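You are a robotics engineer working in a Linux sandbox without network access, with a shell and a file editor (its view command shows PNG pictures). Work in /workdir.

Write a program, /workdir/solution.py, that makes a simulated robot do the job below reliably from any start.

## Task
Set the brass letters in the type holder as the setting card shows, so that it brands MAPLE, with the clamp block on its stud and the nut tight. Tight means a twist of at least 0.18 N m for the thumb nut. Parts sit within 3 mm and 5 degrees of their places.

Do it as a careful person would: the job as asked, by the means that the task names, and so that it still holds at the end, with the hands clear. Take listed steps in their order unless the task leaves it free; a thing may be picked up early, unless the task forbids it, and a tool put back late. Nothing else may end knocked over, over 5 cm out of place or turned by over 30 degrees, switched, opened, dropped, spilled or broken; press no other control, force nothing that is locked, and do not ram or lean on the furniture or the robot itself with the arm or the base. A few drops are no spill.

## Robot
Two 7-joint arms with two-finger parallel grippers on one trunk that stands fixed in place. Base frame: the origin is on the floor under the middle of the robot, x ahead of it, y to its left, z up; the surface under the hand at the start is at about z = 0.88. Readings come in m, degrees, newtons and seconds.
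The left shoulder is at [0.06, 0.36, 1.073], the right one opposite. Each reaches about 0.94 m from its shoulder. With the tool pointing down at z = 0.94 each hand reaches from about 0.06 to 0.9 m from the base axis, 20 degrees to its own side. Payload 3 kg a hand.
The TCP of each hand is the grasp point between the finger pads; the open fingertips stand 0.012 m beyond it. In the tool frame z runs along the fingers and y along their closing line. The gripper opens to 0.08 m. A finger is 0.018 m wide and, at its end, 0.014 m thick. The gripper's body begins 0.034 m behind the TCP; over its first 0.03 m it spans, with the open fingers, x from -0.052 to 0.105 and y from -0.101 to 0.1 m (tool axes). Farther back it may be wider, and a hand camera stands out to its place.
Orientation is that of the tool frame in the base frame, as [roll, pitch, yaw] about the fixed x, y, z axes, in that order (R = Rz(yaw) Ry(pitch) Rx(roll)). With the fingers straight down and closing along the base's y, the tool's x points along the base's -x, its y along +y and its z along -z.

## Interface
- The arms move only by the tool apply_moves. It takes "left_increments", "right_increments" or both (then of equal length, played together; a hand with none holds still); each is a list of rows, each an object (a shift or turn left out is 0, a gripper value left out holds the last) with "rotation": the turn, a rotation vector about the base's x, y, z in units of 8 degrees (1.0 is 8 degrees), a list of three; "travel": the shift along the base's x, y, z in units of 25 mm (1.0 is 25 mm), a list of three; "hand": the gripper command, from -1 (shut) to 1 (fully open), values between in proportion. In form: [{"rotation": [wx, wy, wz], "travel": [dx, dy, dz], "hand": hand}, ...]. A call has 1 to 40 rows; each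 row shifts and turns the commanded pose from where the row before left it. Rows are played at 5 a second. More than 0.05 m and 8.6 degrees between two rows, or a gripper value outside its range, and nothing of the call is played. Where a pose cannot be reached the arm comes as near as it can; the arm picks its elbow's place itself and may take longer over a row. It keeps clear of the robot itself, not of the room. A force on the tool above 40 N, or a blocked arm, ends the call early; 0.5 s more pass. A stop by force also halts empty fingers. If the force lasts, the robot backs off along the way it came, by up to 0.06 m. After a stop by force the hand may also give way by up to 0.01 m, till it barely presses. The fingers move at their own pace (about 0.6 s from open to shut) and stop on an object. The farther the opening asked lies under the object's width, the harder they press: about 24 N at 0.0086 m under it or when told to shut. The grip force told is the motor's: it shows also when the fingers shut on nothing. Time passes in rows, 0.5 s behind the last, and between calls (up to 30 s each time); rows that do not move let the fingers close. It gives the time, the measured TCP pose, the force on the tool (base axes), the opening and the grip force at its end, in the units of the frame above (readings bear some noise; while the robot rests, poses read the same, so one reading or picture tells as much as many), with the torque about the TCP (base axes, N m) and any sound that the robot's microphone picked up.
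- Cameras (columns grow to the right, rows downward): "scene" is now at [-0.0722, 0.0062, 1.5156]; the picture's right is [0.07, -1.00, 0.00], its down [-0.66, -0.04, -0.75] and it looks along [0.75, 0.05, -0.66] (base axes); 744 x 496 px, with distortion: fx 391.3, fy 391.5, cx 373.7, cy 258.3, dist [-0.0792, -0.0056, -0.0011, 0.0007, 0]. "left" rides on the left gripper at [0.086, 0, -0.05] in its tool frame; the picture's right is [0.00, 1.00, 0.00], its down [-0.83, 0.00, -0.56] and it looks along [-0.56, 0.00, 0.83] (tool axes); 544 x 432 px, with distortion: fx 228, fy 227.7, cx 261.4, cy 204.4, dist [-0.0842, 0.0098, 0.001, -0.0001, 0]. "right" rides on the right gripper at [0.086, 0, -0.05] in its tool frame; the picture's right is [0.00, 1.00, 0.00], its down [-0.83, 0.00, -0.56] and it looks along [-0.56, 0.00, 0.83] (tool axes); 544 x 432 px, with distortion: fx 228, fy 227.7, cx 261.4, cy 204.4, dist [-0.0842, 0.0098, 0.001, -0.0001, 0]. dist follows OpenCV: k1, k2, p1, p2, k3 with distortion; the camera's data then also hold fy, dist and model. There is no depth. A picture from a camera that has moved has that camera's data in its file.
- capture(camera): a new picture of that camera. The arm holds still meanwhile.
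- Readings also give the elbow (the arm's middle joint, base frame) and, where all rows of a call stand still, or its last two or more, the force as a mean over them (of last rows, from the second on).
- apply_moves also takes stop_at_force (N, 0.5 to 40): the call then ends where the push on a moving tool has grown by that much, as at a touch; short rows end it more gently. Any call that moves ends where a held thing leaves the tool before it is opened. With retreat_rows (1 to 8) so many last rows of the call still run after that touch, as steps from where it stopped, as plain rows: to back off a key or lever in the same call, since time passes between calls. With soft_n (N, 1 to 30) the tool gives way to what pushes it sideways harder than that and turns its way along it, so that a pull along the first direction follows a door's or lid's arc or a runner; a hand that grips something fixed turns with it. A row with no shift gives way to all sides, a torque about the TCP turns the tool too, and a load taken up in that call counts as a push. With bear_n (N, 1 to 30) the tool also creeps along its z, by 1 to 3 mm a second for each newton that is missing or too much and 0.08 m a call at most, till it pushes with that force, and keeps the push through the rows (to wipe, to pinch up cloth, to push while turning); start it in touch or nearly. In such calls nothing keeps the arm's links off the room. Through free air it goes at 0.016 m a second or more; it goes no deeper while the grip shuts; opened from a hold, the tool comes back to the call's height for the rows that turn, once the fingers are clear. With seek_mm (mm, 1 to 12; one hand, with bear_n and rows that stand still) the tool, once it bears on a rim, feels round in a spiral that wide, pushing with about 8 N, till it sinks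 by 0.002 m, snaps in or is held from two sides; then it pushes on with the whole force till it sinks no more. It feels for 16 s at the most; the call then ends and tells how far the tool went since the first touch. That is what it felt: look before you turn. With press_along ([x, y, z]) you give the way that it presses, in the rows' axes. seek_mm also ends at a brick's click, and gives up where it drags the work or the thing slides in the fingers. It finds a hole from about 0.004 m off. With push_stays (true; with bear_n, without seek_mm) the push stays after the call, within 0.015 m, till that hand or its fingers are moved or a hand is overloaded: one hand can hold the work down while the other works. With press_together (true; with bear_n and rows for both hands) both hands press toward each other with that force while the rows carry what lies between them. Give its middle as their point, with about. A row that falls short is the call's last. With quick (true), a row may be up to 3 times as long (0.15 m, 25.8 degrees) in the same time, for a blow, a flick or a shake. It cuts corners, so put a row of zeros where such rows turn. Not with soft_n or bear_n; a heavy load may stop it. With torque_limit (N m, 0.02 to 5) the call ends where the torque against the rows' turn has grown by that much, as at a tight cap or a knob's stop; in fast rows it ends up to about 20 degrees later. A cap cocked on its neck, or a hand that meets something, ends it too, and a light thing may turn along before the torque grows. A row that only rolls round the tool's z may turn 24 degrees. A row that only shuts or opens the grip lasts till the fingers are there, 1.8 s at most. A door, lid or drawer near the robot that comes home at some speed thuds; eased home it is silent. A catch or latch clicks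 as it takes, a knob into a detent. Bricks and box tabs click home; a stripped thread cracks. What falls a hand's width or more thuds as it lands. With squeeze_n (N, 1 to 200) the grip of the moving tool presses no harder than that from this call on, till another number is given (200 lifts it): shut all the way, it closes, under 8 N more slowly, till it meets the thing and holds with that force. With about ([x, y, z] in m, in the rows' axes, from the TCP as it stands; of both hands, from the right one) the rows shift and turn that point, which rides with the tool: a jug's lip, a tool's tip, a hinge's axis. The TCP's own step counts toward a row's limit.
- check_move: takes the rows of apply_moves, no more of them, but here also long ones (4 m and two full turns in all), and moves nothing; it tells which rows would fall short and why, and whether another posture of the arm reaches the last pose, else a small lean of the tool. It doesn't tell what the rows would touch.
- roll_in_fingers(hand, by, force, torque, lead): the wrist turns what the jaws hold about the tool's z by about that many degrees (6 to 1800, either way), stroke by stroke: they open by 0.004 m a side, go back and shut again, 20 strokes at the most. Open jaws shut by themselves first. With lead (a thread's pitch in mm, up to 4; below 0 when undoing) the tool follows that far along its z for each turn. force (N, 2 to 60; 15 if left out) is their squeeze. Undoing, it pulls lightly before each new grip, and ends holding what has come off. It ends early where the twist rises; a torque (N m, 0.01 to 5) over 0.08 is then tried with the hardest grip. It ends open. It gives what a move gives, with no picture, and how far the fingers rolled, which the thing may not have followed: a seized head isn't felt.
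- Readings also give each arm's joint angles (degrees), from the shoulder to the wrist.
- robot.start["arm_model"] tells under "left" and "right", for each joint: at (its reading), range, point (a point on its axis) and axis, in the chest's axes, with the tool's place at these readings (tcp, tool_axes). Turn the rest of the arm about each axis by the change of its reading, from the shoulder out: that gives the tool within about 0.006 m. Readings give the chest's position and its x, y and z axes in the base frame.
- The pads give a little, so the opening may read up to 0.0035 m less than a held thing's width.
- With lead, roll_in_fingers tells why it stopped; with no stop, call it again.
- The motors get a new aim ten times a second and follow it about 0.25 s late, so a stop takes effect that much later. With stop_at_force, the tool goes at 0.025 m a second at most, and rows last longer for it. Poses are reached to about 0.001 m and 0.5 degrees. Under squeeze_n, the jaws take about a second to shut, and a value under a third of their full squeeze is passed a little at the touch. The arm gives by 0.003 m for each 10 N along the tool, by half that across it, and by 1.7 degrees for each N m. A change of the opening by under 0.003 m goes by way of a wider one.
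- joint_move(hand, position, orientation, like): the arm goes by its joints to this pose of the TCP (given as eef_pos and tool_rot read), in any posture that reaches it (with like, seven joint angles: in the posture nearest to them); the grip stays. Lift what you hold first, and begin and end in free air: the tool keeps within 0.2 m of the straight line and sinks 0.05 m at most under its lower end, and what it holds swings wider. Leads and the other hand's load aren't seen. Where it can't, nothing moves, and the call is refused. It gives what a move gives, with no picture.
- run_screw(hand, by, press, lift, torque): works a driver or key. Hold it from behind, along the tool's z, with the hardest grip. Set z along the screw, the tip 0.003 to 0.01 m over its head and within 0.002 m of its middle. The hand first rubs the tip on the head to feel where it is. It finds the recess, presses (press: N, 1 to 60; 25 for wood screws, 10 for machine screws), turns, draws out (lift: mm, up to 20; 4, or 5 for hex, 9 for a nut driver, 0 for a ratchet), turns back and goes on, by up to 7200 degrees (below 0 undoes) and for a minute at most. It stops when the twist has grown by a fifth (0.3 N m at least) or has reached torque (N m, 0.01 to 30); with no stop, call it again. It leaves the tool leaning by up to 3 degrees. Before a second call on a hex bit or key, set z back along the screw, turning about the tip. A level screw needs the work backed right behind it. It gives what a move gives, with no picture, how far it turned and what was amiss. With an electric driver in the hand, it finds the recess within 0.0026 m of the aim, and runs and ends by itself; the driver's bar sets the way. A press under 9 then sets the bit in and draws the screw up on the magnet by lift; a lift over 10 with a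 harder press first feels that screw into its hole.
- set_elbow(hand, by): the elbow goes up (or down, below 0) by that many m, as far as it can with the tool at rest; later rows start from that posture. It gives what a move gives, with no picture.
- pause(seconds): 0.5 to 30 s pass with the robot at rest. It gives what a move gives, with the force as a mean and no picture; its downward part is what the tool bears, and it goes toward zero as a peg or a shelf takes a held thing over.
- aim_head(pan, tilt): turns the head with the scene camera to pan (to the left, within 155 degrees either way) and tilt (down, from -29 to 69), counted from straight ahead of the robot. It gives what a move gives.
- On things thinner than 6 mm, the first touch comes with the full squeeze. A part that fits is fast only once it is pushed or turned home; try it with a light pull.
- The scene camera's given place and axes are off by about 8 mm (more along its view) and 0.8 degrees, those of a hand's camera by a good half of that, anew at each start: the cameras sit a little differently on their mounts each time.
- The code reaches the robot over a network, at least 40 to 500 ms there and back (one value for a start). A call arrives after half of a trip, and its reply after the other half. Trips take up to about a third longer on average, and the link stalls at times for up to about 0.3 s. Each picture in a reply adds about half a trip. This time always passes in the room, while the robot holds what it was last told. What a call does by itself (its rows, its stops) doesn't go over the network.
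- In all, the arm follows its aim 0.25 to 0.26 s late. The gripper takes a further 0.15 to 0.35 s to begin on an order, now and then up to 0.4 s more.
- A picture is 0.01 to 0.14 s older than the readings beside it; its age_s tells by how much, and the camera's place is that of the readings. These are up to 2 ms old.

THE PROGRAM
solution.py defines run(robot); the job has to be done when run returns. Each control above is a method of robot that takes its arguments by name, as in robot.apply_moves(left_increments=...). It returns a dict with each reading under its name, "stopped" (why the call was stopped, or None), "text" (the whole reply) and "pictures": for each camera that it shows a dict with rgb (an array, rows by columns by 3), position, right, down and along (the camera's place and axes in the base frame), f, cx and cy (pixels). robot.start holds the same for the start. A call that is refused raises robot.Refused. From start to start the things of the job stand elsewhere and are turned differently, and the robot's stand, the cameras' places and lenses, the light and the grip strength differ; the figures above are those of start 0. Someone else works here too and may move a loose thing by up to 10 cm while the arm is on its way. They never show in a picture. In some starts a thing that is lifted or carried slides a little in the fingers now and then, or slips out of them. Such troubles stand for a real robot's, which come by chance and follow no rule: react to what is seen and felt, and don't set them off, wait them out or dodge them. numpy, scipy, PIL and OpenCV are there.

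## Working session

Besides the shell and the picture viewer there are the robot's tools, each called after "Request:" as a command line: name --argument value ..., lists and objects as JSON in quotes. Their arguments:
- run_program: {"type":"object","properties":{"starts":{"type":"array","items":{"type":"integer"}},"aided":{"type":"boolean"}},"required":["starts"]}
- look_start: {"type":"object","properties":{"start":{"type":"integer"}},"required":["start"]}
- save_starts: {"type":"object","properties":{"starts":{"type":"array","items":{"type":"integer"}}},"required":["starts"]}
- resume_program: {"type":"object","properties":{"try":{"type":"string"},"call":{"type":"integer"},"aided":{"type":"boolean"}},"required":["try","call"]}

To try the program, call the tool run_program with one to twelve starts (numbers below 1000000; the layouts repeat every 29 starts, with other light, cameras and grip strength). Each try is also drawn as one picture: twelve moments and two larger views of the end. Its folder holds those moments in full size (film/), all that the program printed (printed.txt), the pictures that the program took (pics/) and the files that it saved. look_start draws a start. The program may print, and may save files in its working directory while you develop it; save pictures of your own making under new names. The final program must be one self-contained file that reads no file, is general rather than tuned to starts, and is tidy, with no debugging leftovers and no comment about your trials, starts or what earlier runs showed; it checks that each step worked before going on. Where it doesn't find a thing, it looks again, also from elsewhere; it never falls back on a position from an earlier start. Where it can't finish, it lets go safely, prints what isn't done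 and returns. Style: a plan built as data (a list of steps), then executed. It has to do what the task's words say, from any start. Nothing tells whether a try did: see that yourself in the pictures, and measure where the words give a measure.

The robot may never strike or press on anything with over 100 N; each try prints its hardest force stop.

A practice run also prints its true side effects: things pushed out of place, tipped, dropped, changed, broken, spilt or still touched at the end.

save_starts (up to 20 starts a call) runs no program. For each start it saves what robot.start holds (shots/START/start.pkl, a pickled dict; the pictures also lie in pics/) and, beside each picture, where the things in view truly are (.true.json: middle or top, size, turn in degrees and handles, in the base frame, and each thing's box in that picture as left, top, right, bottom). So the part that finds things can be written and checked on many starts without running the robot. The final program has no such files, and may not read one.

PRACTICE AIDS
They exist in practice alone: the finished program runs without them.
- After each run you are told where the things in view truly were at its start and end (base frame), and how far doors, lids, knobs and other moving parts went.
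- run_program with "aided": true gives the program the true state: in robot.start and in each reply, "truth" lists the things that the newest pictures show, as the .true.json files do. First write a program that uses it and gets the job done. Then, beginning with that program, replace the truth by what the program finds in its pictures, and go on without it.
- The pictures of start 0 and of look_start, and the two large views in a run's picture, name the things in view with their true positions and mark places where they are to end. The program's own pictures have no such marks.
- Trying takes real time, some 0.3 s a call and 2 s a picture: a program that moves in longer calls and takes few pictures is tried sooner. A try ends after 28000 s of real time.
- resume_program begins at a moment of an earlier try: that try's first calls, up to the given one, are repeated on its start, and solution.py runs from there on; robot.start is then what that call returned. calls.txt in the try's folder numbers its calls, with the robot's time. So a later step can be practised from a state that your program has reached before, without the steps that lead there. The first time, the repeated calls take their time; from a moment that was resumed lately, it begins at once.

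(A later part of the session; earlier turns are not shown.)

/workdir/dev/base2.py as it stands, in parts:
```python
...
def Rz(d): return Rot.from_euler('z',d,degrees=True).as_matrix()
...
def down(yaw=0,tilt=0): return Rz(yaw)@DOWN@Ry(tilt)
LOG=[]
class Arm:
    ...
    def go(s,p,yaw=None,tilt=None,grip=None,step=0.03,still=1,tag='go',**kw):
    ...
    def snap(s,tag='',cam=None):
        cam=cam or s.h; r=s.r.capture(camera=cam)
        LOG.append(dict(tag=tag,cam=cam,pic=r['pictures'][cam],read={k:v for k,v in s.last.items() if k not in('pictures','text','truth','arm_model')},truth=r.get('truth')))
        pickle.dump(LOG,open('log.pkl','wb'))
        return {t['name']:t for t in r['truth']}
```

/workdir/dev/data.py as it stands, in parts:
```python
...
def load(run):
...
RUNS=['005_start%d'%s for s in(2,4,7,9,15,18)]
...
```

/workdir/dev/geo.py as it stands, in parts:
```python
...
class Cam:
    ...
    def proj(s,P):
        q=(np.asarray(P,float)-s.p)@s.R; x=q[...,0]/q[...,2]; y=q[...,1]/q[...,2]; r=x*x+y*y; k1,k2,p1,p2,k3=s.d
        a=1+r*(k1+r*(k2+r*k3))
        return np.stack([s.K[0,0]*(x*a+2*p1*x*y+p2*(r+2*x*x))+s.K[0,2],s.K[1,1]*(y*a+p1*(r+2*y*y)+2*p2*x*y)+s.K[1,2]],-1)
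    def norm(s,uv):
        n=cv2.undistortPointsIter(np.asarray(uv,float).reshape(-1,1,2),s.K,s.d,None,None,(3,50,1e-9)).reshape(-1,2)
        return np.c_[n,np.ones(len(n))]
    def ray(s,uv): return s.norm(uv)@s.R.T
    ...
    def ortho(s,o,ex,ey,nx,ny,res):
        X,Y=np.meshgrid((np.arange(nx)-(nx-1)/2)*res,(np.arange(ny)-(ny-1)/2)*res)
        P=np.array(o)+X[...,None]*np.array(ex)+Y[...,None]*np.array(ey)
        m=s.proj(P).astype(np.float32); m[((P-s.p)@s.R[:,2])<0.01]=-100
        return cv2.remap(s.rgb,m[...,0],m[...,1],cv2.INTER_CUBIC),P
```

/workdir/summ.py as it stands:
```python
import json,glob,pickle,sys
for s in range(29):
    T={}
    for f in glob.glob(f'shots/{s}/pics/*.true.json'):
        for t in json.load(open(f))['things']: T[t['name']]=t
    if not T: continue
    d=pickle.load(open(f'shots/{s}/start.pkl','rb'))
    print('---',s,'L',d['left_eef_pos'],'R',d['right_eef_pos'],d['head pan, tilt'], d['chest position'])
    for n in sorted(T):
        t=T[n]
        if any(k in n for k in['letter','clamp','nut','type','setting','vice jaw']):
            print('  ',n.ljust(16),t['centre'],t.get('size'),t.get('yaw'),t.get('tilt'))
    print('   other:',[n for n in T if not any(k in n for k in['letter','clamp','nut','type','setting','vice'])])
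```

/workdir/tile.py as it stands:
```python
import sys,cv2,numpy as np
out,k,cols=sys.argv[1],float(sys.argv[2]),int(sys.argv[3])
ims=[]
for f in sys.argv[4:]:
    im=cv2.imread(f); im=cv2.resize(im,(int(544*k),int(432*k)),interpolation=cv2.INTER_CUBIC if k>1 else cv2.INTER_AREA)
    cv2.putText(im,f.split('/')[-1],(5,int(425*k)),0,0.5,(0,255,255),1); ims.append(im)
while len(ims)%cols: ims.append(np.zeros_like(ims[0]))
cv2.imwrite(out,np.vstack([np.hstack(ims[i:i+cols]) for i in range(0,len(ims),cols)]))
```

View /workdir/start0/pics/000_scene.png

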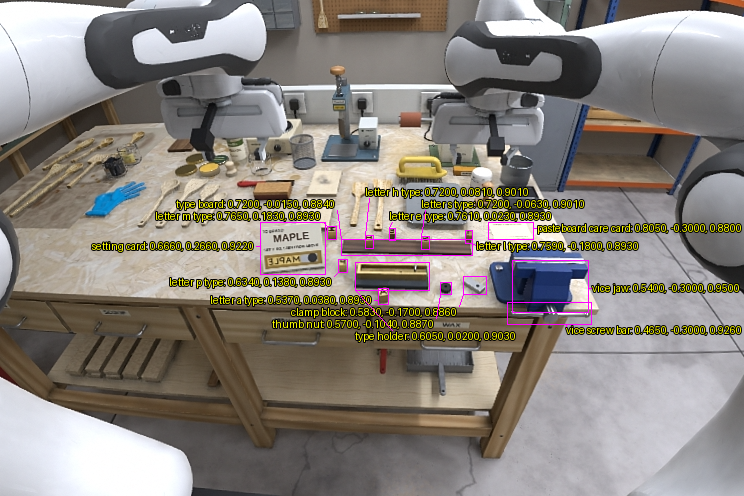

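```bash
cd /workdir; python summ.py | sed -n '150,400p' | grep -E '^---|holder|card|90$' ; P=runs/005_start2/pics; python tile.py v/a.png 1 3 $P/006_scene.png $P/008_right.png $P/011_right.png $P/013_right.png $P/016_right.png $P/049_left.png; python dev/data.py >/dev/null; cp v/b.png v/lying.png; cp v/a.png v/glyphs.png;  python tile.py v/a.png 1 3 $P/006_scene.png $P/008_right.png $P/011_right.png $P/013_right.png $P/016_right.png $P/049_left.png
```

```text
--- 10 L [0.5474, 0.2765, 1.1657] R [0.5394, -0.1653, 1.1424] [12.8, 47.7] [-0.0, -0.0001, 1.0729]
   setting card     [0.604, 0.366, 0.922] [0.15, 0.087, 0.084] -72.0 0
   type holder      [0.505, 0.12, 0.903] [0.17, 0.072, 0.046] -90.0 0
   other: ['pasteboard care card', 'bench scale tare button']
--- 11 L [0.474, 0.2044, 1.1862] R [0.5977, -0.3089, 1.209] [-8.7, 40.9] [-0.0002, -0.0001, 1.073]
   letter l type    [0.772, -0.011, 0.887] [0.015, 0.022, 0.027] 12.0 90
   setting card     [0.626, 0.221, 0.922] [0.15, 0.087, 0.084] -97.0 0
   type holder      [0.605, 0.02, 0.903] [0.17, 0.072, 0.046] -90.0 0
   other: ['pasteboard care card', 'bench scale tare button']
--- 12 L [0.5197, 0.2509, 1.2064] R [0.5462, -0.1863, 1.2176] [-4.1, 46.6] [-0.0001, 0.0002, 1.0729]
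   setting card     [0.562, 0.261, 0.922] [0.15, 0.087, 0.084] -58.0 0
   type holder      [0.505, 0.02, 0.903] [0.17, 0.072, 0.046] -90.0 0
   other: ['bench scale tare button', 'pasteboard care card']
--- 13 L [0.5033, 0.1129, 1.1403] R [0.4498, -0.2686, 1.1863] [-5.0, 41.1] [-0.0, 0.0001, 1.073]
   setting card     [0.628, 0.208, 0.922] [0.15, 0.087, 0.084] -81.0 0
   type holder      [0.605, -0.03, 0.903] [0.17, 0.072, 0.046] -90.0 0
--- 14 L [0.5018, 0.1181, 1.1334] R [0.5027, -0.2843, 1.1513] [-6.7, 46.9] [0.0, 0.0, 1.0729]
   setting card     [0.493, 0.221, 0.922] [0.15, 0.087, 0.084] -104.0 0
   type holder      [0.455, -0.03, 0.903] [0.17, 0.072, 0.046] -90.0 0
   other: ['pasteboard care card', 'bench scale tare button']
--- 15 L [0.5546, 0.1382, 1.2012] R [0.4868, -0.2753, 1.181] [-9.4, 57.0] [0.0001, 0.0, 1.073]
   letter a type    [0.523, -0.093, 0.89] [0.02, 0.022, 0.027] 9.0 90
   setting card     [0.516, 0.261, 0.922] [0.15, 0.087, 0.084] -97.0 0
   type holder      [0.455, 0.02, 0.903] [0.17, 0.072, 0.046] -90.0 0
   other: ['pasteboard care card', 'bench scale tare button']
--- 16 L [0.6202, 0.232, 1.1447] R [0.637, -0.2802, 1.155] [0.7, 43.9] [0.0, -0.0, 1.0729]
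   setting card     [0.653, 0.264, 0.922] [0.15, 0.087, 0.084] -97.0 0
   type holder      [0.555, 0.02, 0.903] [0.17, 0.072, 0.046] -90.0 0
   other: ['pasteboard care card', 'bench scale tare button', 'bare ash butter board']
--- 17 L [0.6507, 0.1589, 1.1396] R [0.5006, -0.4066, 1.1539] [-12.8, 41.9] [-0.0001, 0.0001, 1.0729]
   letter l type    [0.768, 0.028, 0.887] [0.015, 0.022, 0.027] 137.0 90
   setting card     [0.645, 0.148, 0.922] [0.15, 0.087, 0.084] -97.0 0
   type holder      [0.605, -0.08, 0.903] [0.17, 0.072, 0.046] -90.0 0
--- 18 L [0.3541, 0.4814, 1.1841] R [0.4819, 0.0559, 1.1837] [31.6, 41.5] [0.0001, 0.0002, 1.0731]
   setting card     [0.314, 0.638, 0.922] [0.15, 0.087, 0.084] -48.0 0
   type holder      [0.449, 0.407, 0.903] [0.17, 0.072, 0.046] -45.0 0
--- 19 L [0.5894, 0.3145, 1.1894] R [0.6258, -0.2006, 1.2027] [3.5, 45.7] [-0.0, -0.0001, 1.073]
   setting card     [0.532, 0.379, 0.922] [0.15, 0.087, 0.084] -71.0 0
   type holder      [0.505, 0.12, 0.903] [0.17, 0.072, 0.046] -90.0 0
   other: ['pasteboard care card', 'bare ash butter board', 'bench scale tare button', 'rubber stamp']
```

View /workdir/v/a.png

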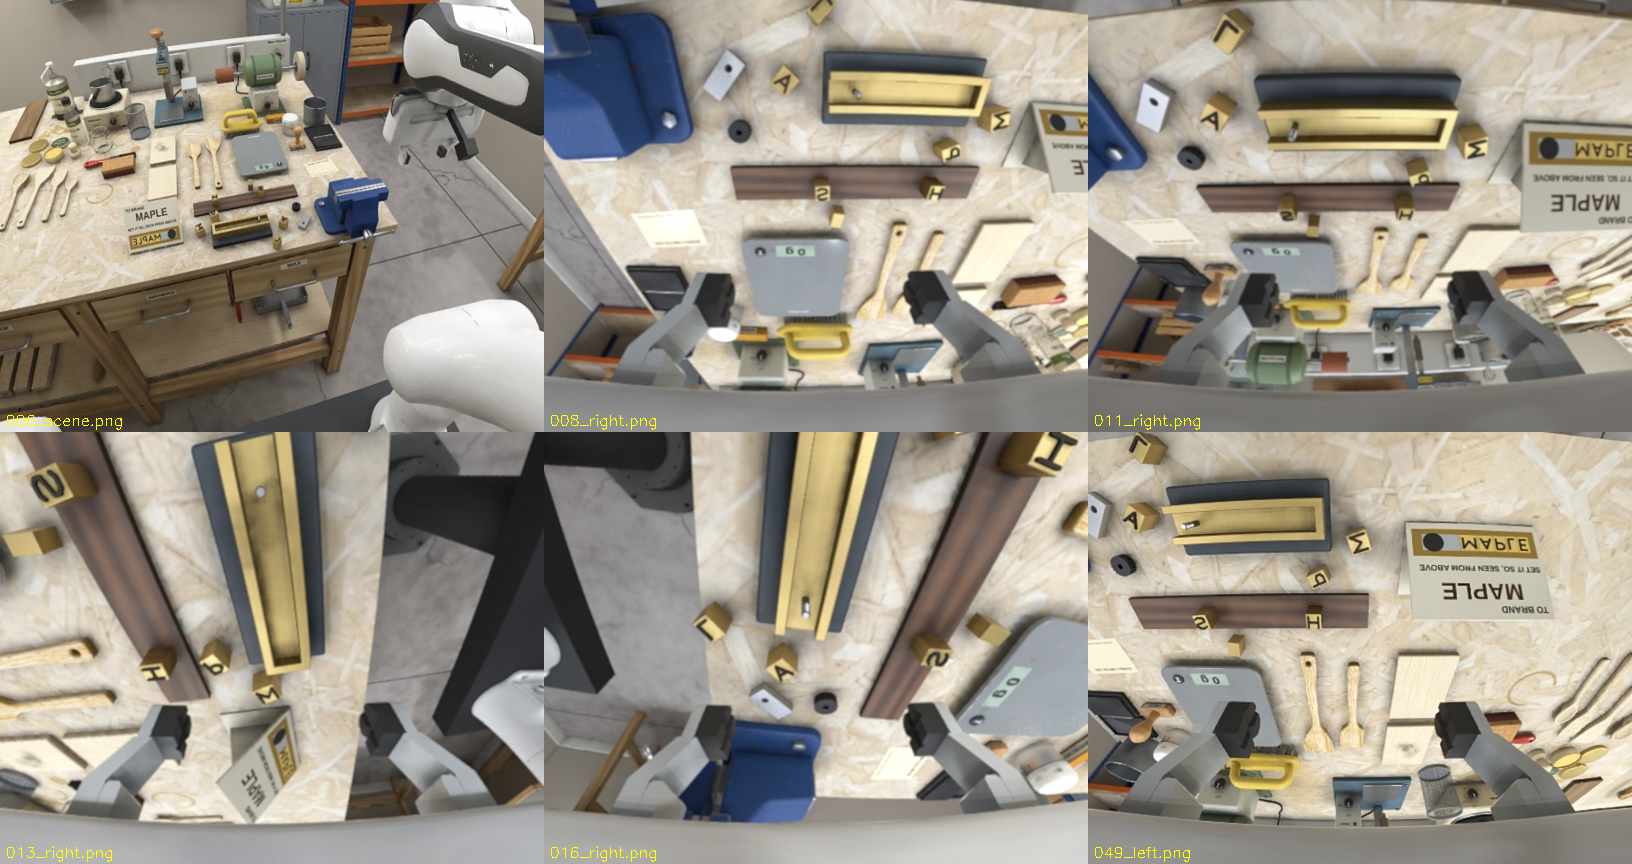

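View /workdir/v/glyphs.png

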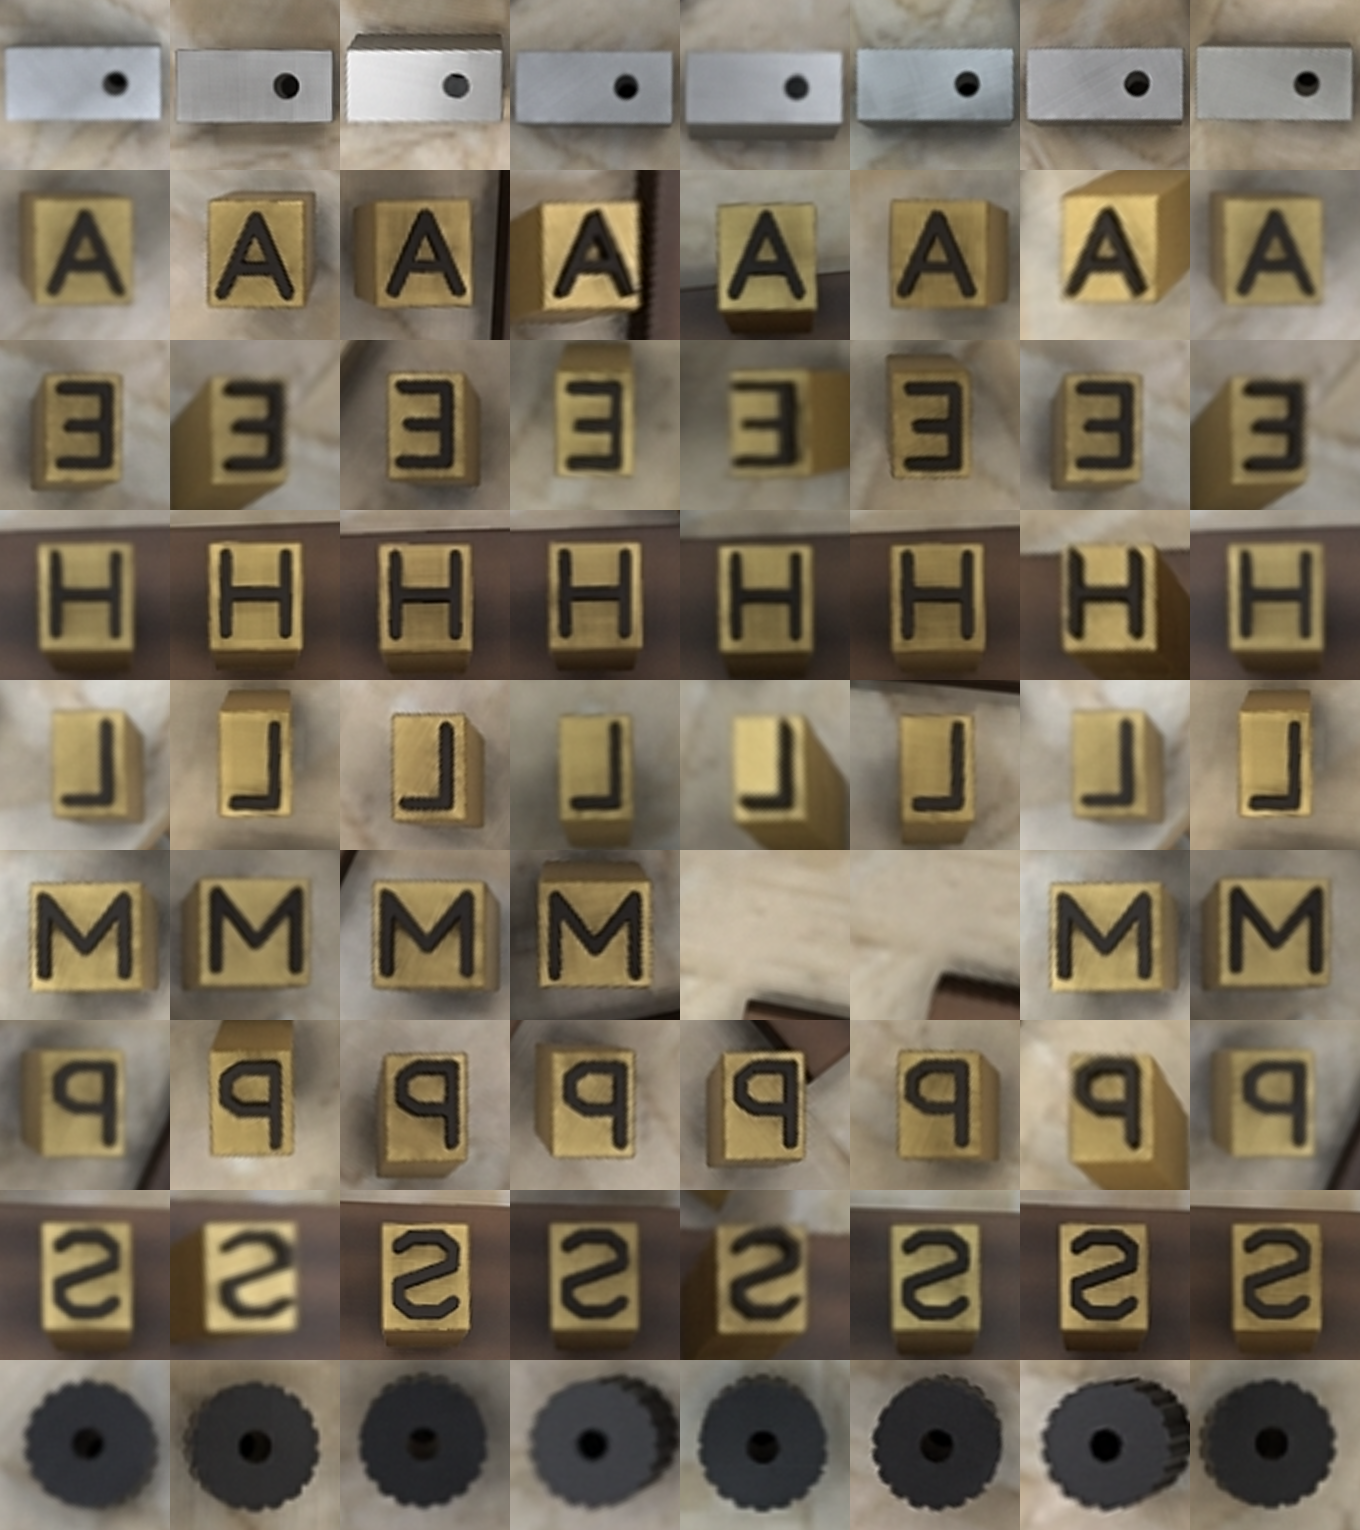

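View /workdir/v/lying.png

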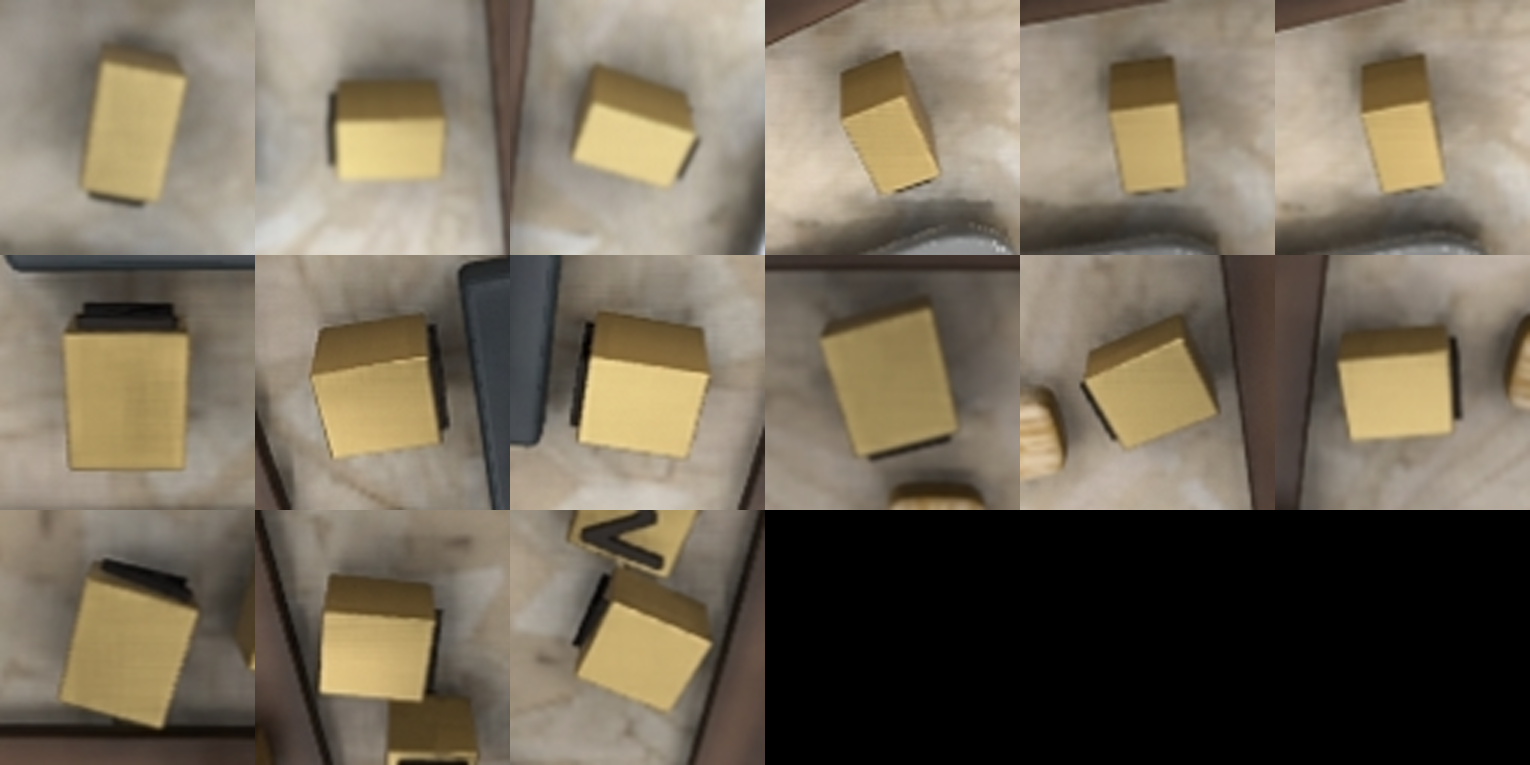

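```bash
cd /workdir; grep -n "check_move" -A3 dev/*.py | head -30; head -c 1500 runs/003_start0/printed.txt; echo; tail -30 runs/009_start11/printed.txt | cut -c1-330; python - <<'E'
import pickle
d=pickle.load(open('shots/0/start.pkl','rb'))
print(d.keys()); print(d['arm_model']['right']); print(d['pictures']['left'].keys())
E
```

```text
['Refused', 'start']
<class 'list'> ['letter e type', 'letter l type', 'letter p type', 'letter a type', 'letter m type', 'clamp block', 'thumb nut', 'vice jaw', 'letter s type', 'type board', 'type holder', 'bench scale tare button', 'vice screw bar', 'setting card', 'pasteboard care card', 'letter h type']
go left [0.45 0.45 1.2 ] err [ 0.2 -0.6  1.6] [-0.1 -0.1 -0.1] None [] 1.8 [-0.6, 0.1, -0.6] 0.0797 [-3.9, -29.2, -7.2, 128.2, -3.4, 80.7, -9.7]
clock: 1.8
left_eef_pos: [0.4502, 0.4494, 1.2016]
left_tool_rot: [-179.9, 0.1, 179.9]
left_contact_force: [-0.6, 0.1, -0.6]
left_moment: [0.02, 0.04, 0.0]
left_gripper_width: 0.0797
left_grasp_force: 0.0
left_joint angles: [-3.9, -29.2, -7.2, 128.2, -3.4, 80.7, -9.7]
left_elbow: [-0.0228, 0.3631, 1.3865]
right_eef_pos: [0.6427, -0.1521, 1.1732]
right_tool_rot: [180.0, 0.0, 180.0]
right_contact_force: [-0.1, -0.5, -0.1]
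right_moment: [0.02, -0.01, 0.01]
right_gripper_width: 0.0801
right_grasp_force: 0.0
right_joint angles: [15.6, 10.4, 4.5, 90.1, -0.8, 79.6, 20.2]
right_elbow: [0.1898, -0.3197, 1.3686]
left joints allow a turn about the tool's z of: [260.0, -140.0]
chest position: [0.0001, -0.0001, 1.0731]
chest axes: [[1.0, 0.0, -0.0001], [0.0, 1.0, 0.0001], [0.0001, -0.0001, 1.0]]
head pan, tilt: [3.8, 41.2]
1.4848642349243164
go right [0.655 0.02  1.1  ] err [-0.4  0.  -0.6] [-0.1  0.  -0.1] None [] 3.3 [-0.8, -0.5, -0.1] 0.0801 [26.2, 29.3, 8.8, 73.5, -4.5, 77.6, 35.0]
taken ['stopped', 'text', 'taken', 'truth', 'pictures']
go
  TRUE ([0.604, -0.034, 0.921], 163.0, 0, [0.914, 0.928]) [0.605, 0.02, 0.903] -90.0
343 roll [0.6044, -0.0357, 0.9311] [-0.6, -2.2, -9.9] r [-2.0, -1.0, -133.1] F [-0.3, -0.3, 0.1] M [0.03, -0.01, 0.0] w 0.0404 0.0 
   >> ['fingers rolled: 900.0', 'strokes: 6']
  TRUE ([0.605, -0.034, 0.921], 162.0, 0, [0.914, 0.928]) [0.605, 0.02, 0.903] -90.0
411 roll [0.604, -0.0344, 0.9313] [-1.0, -0.9, -9.7] r [-2.1, -1.8, -132.8] F [-0.4, -0.2, 0.2] M [-0.02, 0.03, 0.01] w 0.0404 0.0 
   >> ['fingers rolled: 720.0', 'strokes: 7']
  TRUE ([0.604, -0.035, 0.921], 156.0, 0, [0.914, 0.928]) [0.605, 0.019, 0.903] -91.0
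452 roll [0.604, -0.0349, 0.9315] [-1.0, -1.4, -9.5] r [-1.5, 0.6, -42.2] F [-0.1, 0.1, -0.1] M [0.01, 0.02, 0.02] w 0.0397 0.0 the twist at the wrist rose to the torque asked for
   >> ['fingers rolled: 267.0', 'strokes: 4', 'stopped: the twist at the wrist rose to the torque asked for']
  TRUE ([0.604, -0.035, 0.921], 155.0, 0, [0.914, 0.928]) [0.605, 0.019, 0.903] -91.0
Traceback (most recent call last):
  File "solution.py", line 82, in run
    a.go([*a.p[:2],0.98]); tr(a.snap('end'),'thumb nut')
    ~~~~^^^^^^^^^^^^^^^^^
  File "solution.py", line 35, in go
    for i in range(0,len(rows),40): s.send(rows[i:i+40],**kw)
                                    ~~~~~~^^^^^^^^^^^^^^^^^^^
  File "solution.py", line 24, in send
    s.last=s.r.apply_moves(**{s.h+'_increments':rows},**kw)
           ~~~~~~~~~~~~~~~^^^^^^^^^^^^^^^^^^^^^^^^^^^^^^^^^
Refused: row 1 steps farther than a row can; nothing moved
dict_keys(['stopped', 'text', 'clock', 'left_eef_pos', 'left_tool_rot', 'left_contact_force', 'left_moment', 'left_gripper_width', 'left_grasp_force', 'left_joint angles', 'left_elbow', 'right_eef_pos', 'right_tool_rot', 'right_contact_force', 'right_moment', 'right_gripper_width', 'right_grasp_force', 'right_joint angles', 'right_elbow', 'chest position', 'chest axes', 'head pan, tilt', 'pictures', 'arm_model'])
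{'at': [15.64, 10.41, 4.47, 90.03, -0.82, 79.59, 20.2], 'range': [[-164.0, 164.0], [-99.0, 99.0], [-164.0, 164.0], [6.0, 174.0], [-164.0, 164.0], [-33.0, 179.0], [-209.0, 119.0]], 'point': [[0.06, -0.36, 0.0], [0.06, -0.36, 0.0], [0.115, -0.3446, 0.3108], [0.1912, -0.3166, 0.2959], [0.56, -0.1822, 0.3077], [0.56, -0.1822, 0.3077], [0.6426, -0.1519, 0.2007]], 'axis': [[0.0, 0.0, 1.0], [-0.2695, 0.963, 0.0], [0.1741, 0.0487, 0.9835], [-0.3426, 0.9394, 0.0141], [0.9231, 0.3394, -0.1807], [-0.3451, 0.9386, 0.0], [-0.0001, 0.0, -1.0]], 'slides': [False, False, False, False, False, False, False], 'tcp': [0.6426, -0.1519, 0.1007], 'tool_axes': [[-1.0, 0.0003, 0.0001], [0.0003, 1.0, 0.0], [-0.0001, 0.0, -1.0]]}
dict_keys(['position', 'right', 'down', 'along', 'f', 'cx', 'cy', 'fy', 'dist', 'model', 'age_s', 'rgb'])
```

```bash
cd /workdir; cat > /tmp/c.py <<'E'
import sys; sys.path.insert(0,'/workdir/dev')
from data import *
rows=[];vs=[]
for r in RUNS:
    L=load(r); T=L[0]['T']; t=T['setting card']; a=np.radians(t['yaw']); ex=np.array([np.cos(a),np.sin(a),0]); ey=np.array([-np.sin(a),np.cos(a),0])
    l=[l for l in L if l['tag']=='survey' and l['cam']=='left'][0]
    up=ey*0.0435+[0,0,0.084]; n=np.linalg.norm(up)
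    o=np.array([*t['centre'][:2],0.88])-ey*0.0435+up/2
    rows.append(l['c'].ortho(o,ex,-up/n,400,260,0.0005)[0])
    t=T['type holder']; a=np.radians(t['yaw']); ex=np.array([np.cos(a),np.sin(a),0]); ey=np.array([-np.sin(a),np.cos(a),0])
    l=[l for l in L if l['tag']=='survey' and l['cam']=='right'][0]
    o=np.array([*t['centre'][:2],0.89])+ex*0.3
    vs.append(l['c'].ortho(o,ex,-ey,400,300,0.001)[0])
cv2.imwrite('v/a.png',np.vstack([np.hstack(rows[:3]),np.hstack(rows[3:]),np.hstack(vs[:3])])[...,::-1])
E
python /tmp/c.py
```

```text
(no output)
```

View /workdir/v/a.png

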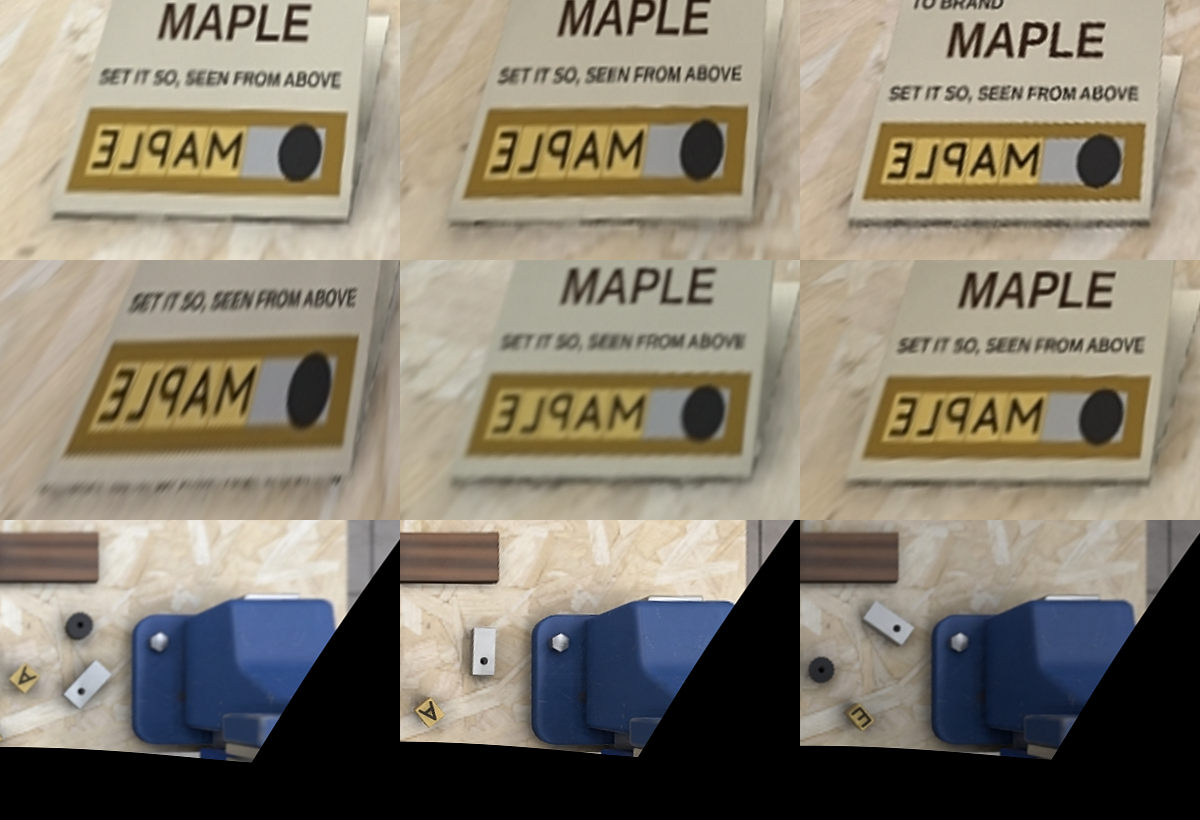

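```bash
cd /workdir; cat > dev/ex6.py <<'E'
def run(robot):
    T={t['name']:t for t in robot.start['truth']}
    H=np.array(T['type holder']['centre']); H[2]=0.88; hy=T['type holder']['yaw']
    def W(u,v,z): return H+Rz(hy)@np.array([u,v,z])
    L=Arm(robot,'left'); a=Arm(robot,'right')
    a.show=L.show=lambda *x:None
    L.go([0.3,0.62,1.17])
    def chk(p,yaw,tilt):
        rows=[];R0=a.aimR;n=6;d=np.array(p)-a.aim
        for i in range(1,n+1):
            R1=down(a.yaw+(yaw-a.yaw)*i/n,a.tilt+(tilt-a.tilt)*i/n)
            rows.append({'travel':(d/n/0.025).tolist(),'rotation':(Rot.from_matrix(R1@R0.T).as_rotvec(degrees=True)/8).tolist()}); R0=R1
        t=time.time(); r=robot.check_move(right_increments=rows); print(round(time.time()-t,2),{k:v for k,v in r.items()})
    chk(W(0,0,0.05),90,0); chk(W(0,0,0.05),300,0); chk([1.0,0,0.9],0,0); chk(W(0.13,-0.03,0.025),180,58); chk(W(0.13,-0.03,0.025),0,58)
    for (u,v,z,yaw,tilt) in [(0.1,0.1,0.22,0,0),(0,0.1,0.16,0,-15),(0.05,0,0.14,80,0),(0.05,0,0.14,-80,0),(0.27,0.03,0.22,0,0),(0.33,0.0,0.22,0,0),(0.22,-0.04,0.16,-80,-10),(0.3,-0.05,0.2,180,0),(0.3,0.0,0.2,0,-20)]:
        a.go(W(u,v,z),yaw,tilt,still=2); a.snap('v')
    a.go([0.36,-0.45,1.17],0,0)
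    for (u,v,z,yaw,tilt) in [(-0.1,0.1,0.22,0,0),(0,0.1,0.16,0,-15),(-0.05,0,0.14,80,0),(-0.05,0,0.14,-80,0),(-0.25,0.1,0.2,0,0),(-0.15,0.05,0.12,85,-15)]:
        L.go(W(u,v,z),yaw,tilt,still=2); L.snap('c')
    LOG[0]['T']=T; pickle.dump(LOG,open('log.pkl','wb'))
E
cat dev/base2.py dev/ex6.py > solution.py
```

```text
(no output)
```

Request:
run_program --starts '[14]' --aided true

```text
start 14: the program ran to its end; ended at 78 s after 37 calls; force stops 0; side effects: none; picture: runs/010_start14/film.png
truly, at the start (base frame, m): letter e type middle [0.486, -0.141, 0.893], turned 1.0 degrees; letter l type middle [0.389, -0.014, 0.893], turned -155.0 degrees; letter p type middle [0.619, -0.09, 0.893], turned -83.0 degrees; letter a type middle [0.612, -0.034, 0.893], turned 16.0 degrees; letter m type middle [0.62, 0.113, 0.893], turned 70.0 degrees; clamp block middle [0.433, -0.217, 0.886], turned -154.0 degrees; thumb nut middle [0.433, -0.16, 0.887], turned 115.0 degrees; vice jaw middle [0.389, -0.35, 0.95], slid to 0.0 (shut 0.0, open 0.08); setting card middle [0.493, 0.221, 0.922], turned -104.0 degrees; letter h type middle [0.57, 0.031, 0.901], turned -92.0 degrees; type holder middle [0.455, -0.03, 0.903], turned -90.0 degrees; vice screw bar middle [0.315, -0.35, 0.926], turned to 0.0 degrees (shut 0.0, open 200.0); letter s type middle [0.57, -0.113, 0.901], turned -88.0 degrees; type board middle [0.57, -0.065, 0.884], turned -90.0 degrees; pasteboard care card middle [0.655, -0.35, 0.88], turned -86.0 degrees; bench scale tare button middle [0.684, -0.205, 0.899], slid to -0.0 (shut 0.0, open 0.002)
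truly, at the end (base frame, m): letter e type middle [0.486, -0.141, 0.893], turned 1.0 degrees; letter l type middle [0.389, -0.014, 0.893], turned -155.0 degrees; letter p type middle [0.619, -0.09, 0.893], turned -83.0 degrees; letter a type middle [0.612, -0.034, 0.893], turned 16.0 degrees; letter m type middle [0.62, 0.113, 0.893], turned 70.0 degrees; clamp block middle [0.433, -0.217, 0.886], turned -154.0 degrees; thumb nut middle [0.433, -0.16, 0.887], turned 115.0 degrees; setting card middle [0.493, 0.221, 0.922], turned -104.0 degrees; letter h type middle [0.57, 0.031, 0.901], turned -92.0 degrees; type holder middle [0.455, -0.03, 0.903], turned -90.0 degrees; type board middle [0.57, -0.065, 0.884], turned -90.0 degrees; vice jaw middle [0.389, -0.35, 0.95], slid to 0.0 (shut 0.0, open 0.08); bare ash butter board middle [0.715, 0.195, 0.886], turned 0.0 degrees; letter s type middle [0.57, -0.113, 0.901], turned -88.0 degrees; vice screw bar middle [0.315, -0.35, 0.926], turned to 0.0 degrees (shut 0.0, open 200.0); abrasives drawer middle [0.566, 0.223, 0.723], slid to 0.0 (shut 0.0, open 0.33)
truly, parts that move: vice jaw slides from 0 (shut) to 80 (open) mm: 0 at the start, 0 to 0 on the way, 0 at the end; vice screw bar turns from 0 (shut) to 200 (open) degrees: 0 at the start, 0 to 0 on the way, 0 at the end; bench scale tare button slides from 0 (shut) to 2 (open) mm: -0 at the start, -0 to -0 on the way, -0 at the end; wax drawer slides from 0 (shut) to 330 (open) mm: 0 at the start, 0 to 0 on the way, 0 at the end; abrasives drawer slides from 0 (shut) to 330 (open) mm: 0 at the start, 0 to 0 on the way, 0 at the end
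'text': 'every row is in reach', 'every row is in reach': '', 'truth': [{'name': 'letter e type', 'centre': [0.486, -0.141, 0.893], 'size': [0.016, 0.022, 0.027], 'yaw': 1.0, 'tilt': 0, 'foot_top_z': [0.88, 0.907]}, {'name': 'letter l type', 'centre': [0.389, -0.014, 0.893], 'size': [0.015, 0.022, 0.027], 'yaw': -155.0, 'tilt': 0, 'foot_top_z': [0.88, 0.907]}, {'name': 'letter p type', 'centre': [0.619, -0.09, 0.893], 'size': [0.017, 0.022, 0.027], 'yaw': -83.0, 'tilt': 0, 'foot_top_z': [0.88, 0.907]}, {'name': 'letter a type', 'centre': [0.612, -0.034, 0.893], 'size': [0.02, 0.022, 0.027], 'yaw': 16.0, 'tilt': 0, 'foot_top_z': [0.88, 0.907]}, {'name': 'letter m type', 'centre': [0.62, 0.113, 0.893], 'size': [0.023, 0.022, 0.027], 'yaw': 70.0, 'tilt': 0, 'foot_top_z': [0.88, 0.907]}, {'name': 'clamp block', 'centre': [0.433, -0.217, 0.886], 'size': [0.047, 0.022, 0.012], 'yaw': -154.0, 'tilt': 0, 'foot_top_z': [0.88, 0.892]}, {'name': 'thumb nut', 'centre': [0.433, -0.16, 0.887], 'size': [0.026, 0.026, 0.014], 'yaw': 115.0, 'tilt': 0, 'foot_top_z': [0.88, 0.894]}, {'name': 'vice jaw', 'centre': [0.389, -0.35, 0.95], 'moves': 'slides', 'axis': [-1.0, 0.0, 0.0], 'now': 0.0, 'shut_open': [0.0, 0.08]}, {'name': 'vice screw bar', 'centre': [0.315, -0.35, 0.926], 'handles': [[0.313, -0.35, 0.926]], 'moves': 'turns', 'axis': [-1.0, 0.0, 0.0], 'pivot': [0.331, -0.35, 0.926], 'now': 0.0, 'shut_open': [0.0, 200.0]}, {'name': 'letter s type', 'centre': [0.57, -0.113, 0.901], 'size': [0.018, 0.022, 0.027], 'yaw': -88.0, 'tilt': 0, 'foot_top_z': [0.888, 0.915]}, {'name': 'pasteboard care card', 'centre': [0.655, -0.35, 0.88], 'size': [0.105, 0.074, 0.001], 'yaw': -86.0, 'tilt': 0, 'foot_top_z': [0.88, 0.881]}, {'name': 'bench scale tare button', 'centre': [0.684, -0.205, 0.899], 'handles':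 [[0.684, -0.205, 0.901]], 'moves': 'slides', 'axis': [0.0, 0.0, -1.0], 'now': -0.0, 'shut_open': [0.0, 0.002]}, {'name': 'type board', 'centre': [0.57, -0.065, 0.884], 'size': [0.33, 0.05, 0.008], 'yaw': -90.0, 'tilt': 0, 'foot_top_z': [0.88, 0.888]}, {'name': 'type holder', 'centre': [0.455, -0.03, 0.903], 'size': [0.17, 0.072, 0.046], 'yaw': -90.0, 'tilt': 0, 'foot_top_z': [0.88, 0.926]}, {'name': 'rubber stamp', 'centre': [0.78, -0.3, 0.919], 'size': [0.06, 0.032, 0.078], 'yaw': -90.0, 'tilt': 0, 'foot_top_z': [0.88, 0.958]}, {'name': 'bench scale', 'centre': [0.77, -0.15, 0.889], 'size': [0.17, 0.22, 0.018], 'yaw': -90.0, 'tilt': 0, 'foot_top_z': [0.88, 0.898]}], 'pictures': {}}
```

```bash
cd /workdir; sed "s/'truth'.*//" runs/010_start14/printed.txt | cut -c1-900; cat > /tmp/c.py <<'E'
import sys; sys.path.insert(0,'/workdir/dev')
from data import *
L=load('010_start14'); T=L[0]['T']
t=T['type holder']; H=np.array([*t['centre'][:2],0.88]); U=np.array([0,-1.,0]); V=np.array([1.,0,0]); Z=np.array([0,0,1.])
ims=[]
def box(im,c,lo,hi,col):
    P=np.array([H+U*u+V*v+Z*z for u in(lo[0],hi[0]) for v in(lo[1],hi[1]) for z in(lo[2],hi[2])])
    for i in range(8):
        for b in(1,2,4):
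            if not i&b:
                Q=np.linspace(P[i],P[i|b],12); q=c.proj(Q); n=((Q-c.p)@c.R); ok=(np.hypot(n[:,0],n[:,1])<1.9*n[:,2])
                if ok.sum()>1: cv2.polylines(im,[np.int32(q[ok])],False,col,1)
for l in L[4:9]:
    c=l['c']; im=c.rgb.copy()
    box(im,c,(0.232,-0.075,0),(0.408,0.055,0.012),(255,0,0))
    box(im,c,(0.285,-0.06,0),(0.355,0.055,0.065),(0,255,0))
    box(im,c,(0.26,-0.105,0.05),(0.38,-0.03,0.11),(255,255,0))
    ims.append(im)
l=L[-1]; c=l['c']; im=c.rgb.copy(); ims.append(im)
cv2.imwrite('v/a.png',np.vstack([np.hstack(ims[:3]),np.hstack(ims[3:])])[...,::-1])
E
python /tmp/c.py
```

```text
0.22 {'stopped': None, 'text': 'every row is in reach', 'every row is in reach': '', 
1.12 {'stopped': None, 'text': 'every row is in reach', 'every row is in reach': '', 
1.36 {'stopped': None, 'text': 'right hand would fall short: row 4, 5, 6 (row 4: the arm is stretched; short by 0.025 m and 0.0 degrees; no clear posture reaches the last pose from here)', 'right hand would fall short': 'row 4, 5, 6 (row 4: the arm is stretched; short by 0.025 m and 0.0 degrees; no clear posture reaches the last pose from here)', 
0.45 {'stopped': None, 'text': 'every row is in reach', 'every row is in reach': '', 
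0.29 {'stopped': None, 'text': 'every row is in reach', 'every row is in reach': '', 
010_start14 left
6 846 [ 86.4  -0.3 -50.9] [ 82.54   0.91 -51.83] [-0.06  0.41 -0.02] 0.25 [-26.8 -26.8  87.1] 228.0
6 1843 [ 86.4  -0.3 -50.9] [ 82.29   1.07 -51.89] [ 0.    0.36 -0.03] 0.26 [-26.8 -26.8  87.1] 228.0
010_start14 right
9 1353 [ 86.6   0.5 -50.6] [ 88.12  -1.95 -57.31] [-0.07 -0.03  0.  ] 0.26 [-26.8 -26.8  87.1] 228.0
9 7334 [ 86.6   0.5 -50.6] [ 88.25  -1.87 -57.33] [-0.1  -0.03  0.03] 0.27 [-26.8 -26.8  87.1] 228.0
```

View /workdir/v/a.png

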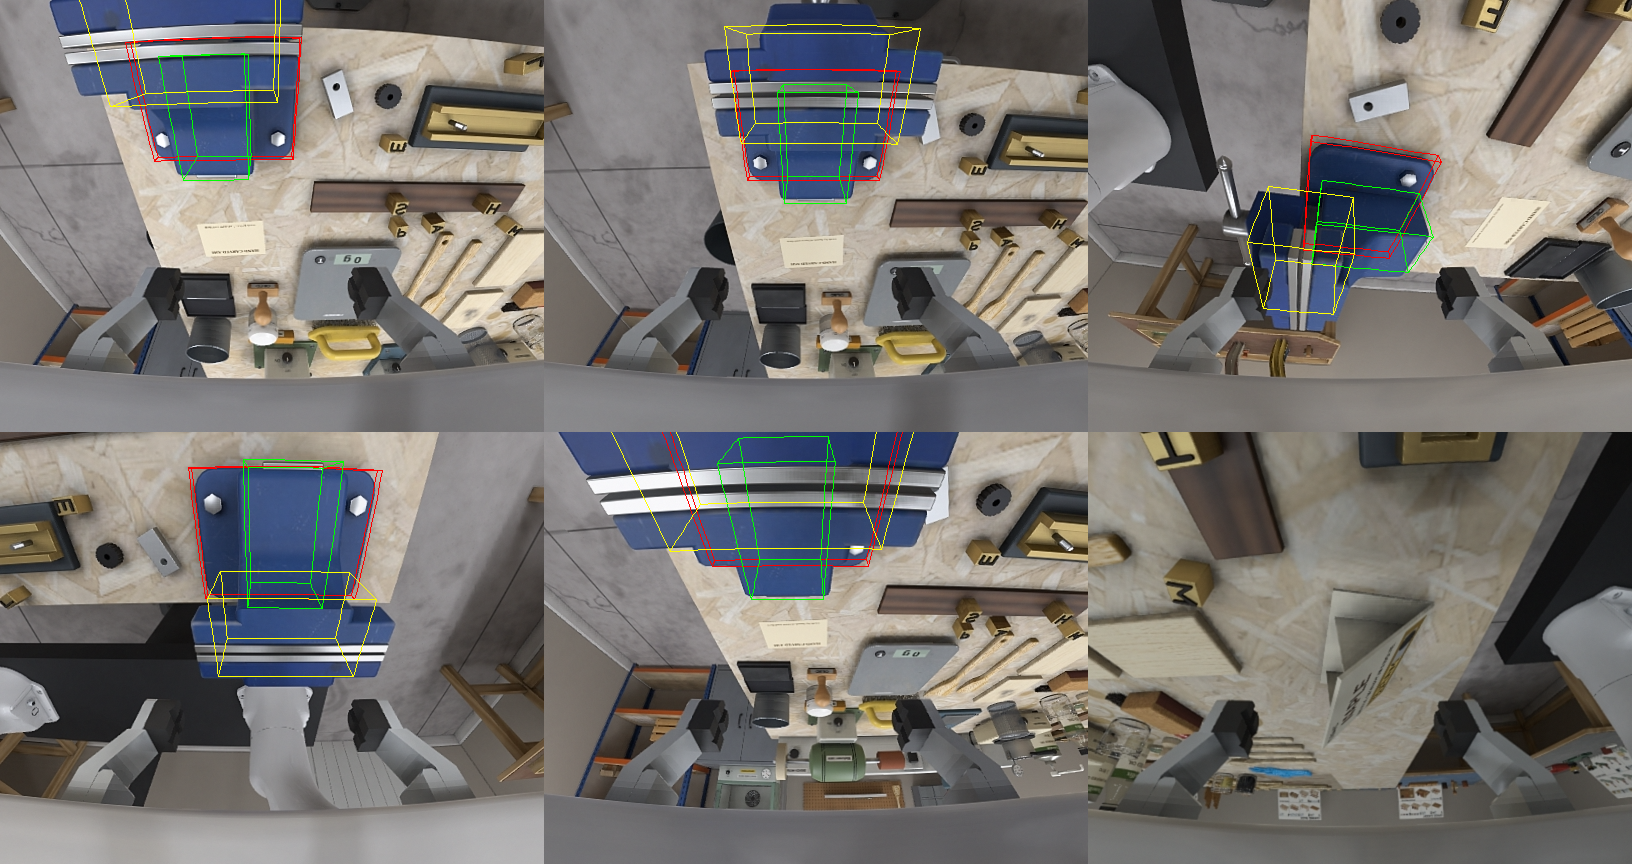

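```bash
cd /workdir; cat > /tmp/c.py <<'E'
import sys; sys.path.insert(0,'/workdir/dev')
from data import *
from scipy.optimize import minimize
L=load('010_start14'); T=L[0]['T']
t=T['type holder']; H=np.array([*t['centre'][:2],0.88]); M=np.array([[0,-1.,0],[1.,0,0],[0,0,1.]])
def tri(obs):
    A=np.zeros((3,3));b=np.zeros(3)
    for i,uv in obs:
        c=L[i]['c']; d=c.ray([uv])[0]; d/=np.linalg.norm(d); Q=np.eye(3)-np.outer(d,d); A+=Q; b+=Q@c.p
    return np.round(M@(np.linalg.solve(A,b)-H)*1000)
print(tri([(5,(167,95)),(7,(389,221)),(4,(62,42))]),tri([(5,(392,97)),(7,(196,221)),(4,(301,48))]))
# card: slope by photo-consistency of two views
t=T['setting card']; a=np.radians(t['yaw']); ex=np.array([np.cos(a),np.sin(a),0]); ey=np.array([-np.sin(a),np.cos(a),0]); C=np.array([*t['centre'][:2],0.88])
def im(i,y0,ang,nx=260,ny=180,res=0.0005):
    up=ey*np.cos(ang)+np.array([0,0,np.sin(ang)]); return L[i]['c'].ortho(C+ey*y0+up*0.055,ex,-up,nx,ny,res)[0]
def sc(x):
    g=[cv2.GaussianBlur(im(i,x[0]/1000,np.radians(x[1])).mean(2),(0,0),2).ravel() for i in(9,10,13)]
    return -np.corrcoef(g).mean()
best=min(((y,a) for y in range(-48,-30,3) for a in range(40,70,3)),key=sc); x=minimize(sc,best,method='Nelder-Mead').x; print(x,sc(x))
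cv2.imwrite('v/a.png',np.hstack([im(i,x[0]/1000,np.radians(x[1]),400,300) for i in(9,10,13)])[...,::-1])
# glyphs
G={}
for r in RUNS:
    for l in load(r):
        t=l['T'].get(l['tag'])
        if not t or t['tilt'] or 'letter' not in l['tag'] or (r.endswith('18') and 'm type' in l['tag']): continue
        a=np.radians(t['yaw']); ex=[np.cos(a),np.sin(a),0]; ey=[np.sin(a),-np.cos(a),0]
        d=np.array(t['centre'])-l['c'].p
        if np.hypot(*d[:2])>0.06: continue
        G.setdefault(l['tag'][7],[]).append(l['c'].ortho([*t['centre'][:2],t['foot_top_z'][1]-0.001],ex,ey,281,281,0.0001)[0][...,0].astype(np.float32))
out=[]
for k in sorted(G):
    ref=G[k][0][40:-40,40:-40]; acc=[];sh=[]
    for g in G[k]:
        m=cv2.matchTemplate(g,ref,cv2.TM_CCOEFF_NORMED); y,x=np.unravel_index(m.argmax(),m.shape); sh.append((x-40,y-40))
    sh=np.array(sh,float); sh-=sh.mean(0)
    A=np.mean([cv2.warpAffine(g,np.array([[1,0,-s[0]],[0,1,-s[1]]]),g.shape,borderMode=1)/g[60:-60,60:-60].max() for g,s in zip(G[k],sh)],0)
    out.append(A); 
pickle.dump(dict(zip(sorted(G),out)),open('/tmp/g.pkl','wb'))
o=np.hstack(out); o=cv2.cvtColor((o*220).clip(0,255).astype(np.uint8),8)
for i in range(len(out)):
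    for d in range(-100,101,20):
        for e in range(-100,101,20): o[140+e,i*281+140+d]=(0,0,255) if d and e else (0,255,0)
a=cv2.imread('v/a.png'); o=np.vstack([o[:,:4*281],np.hstack([o[:,4*281:],o[:,:281]*0])]); cv2.imwrite('v/a.png',np.vstack([a[:,:1124],o]))
E
python /tmp/c.py
```

```text
[393. -69. 122.] [249. -65. 126.]
[-48.  40.] nan
numpy/lib/_function_base_impl.py:3065: RuntimeWarning: invalid value encountered in divide
  c /= stddev[:, None]
numpy/lib/_function_base_impl.py:3066: RuntimeWarning: invalid value encountered in divide
  c /= stddev[None, :]
```

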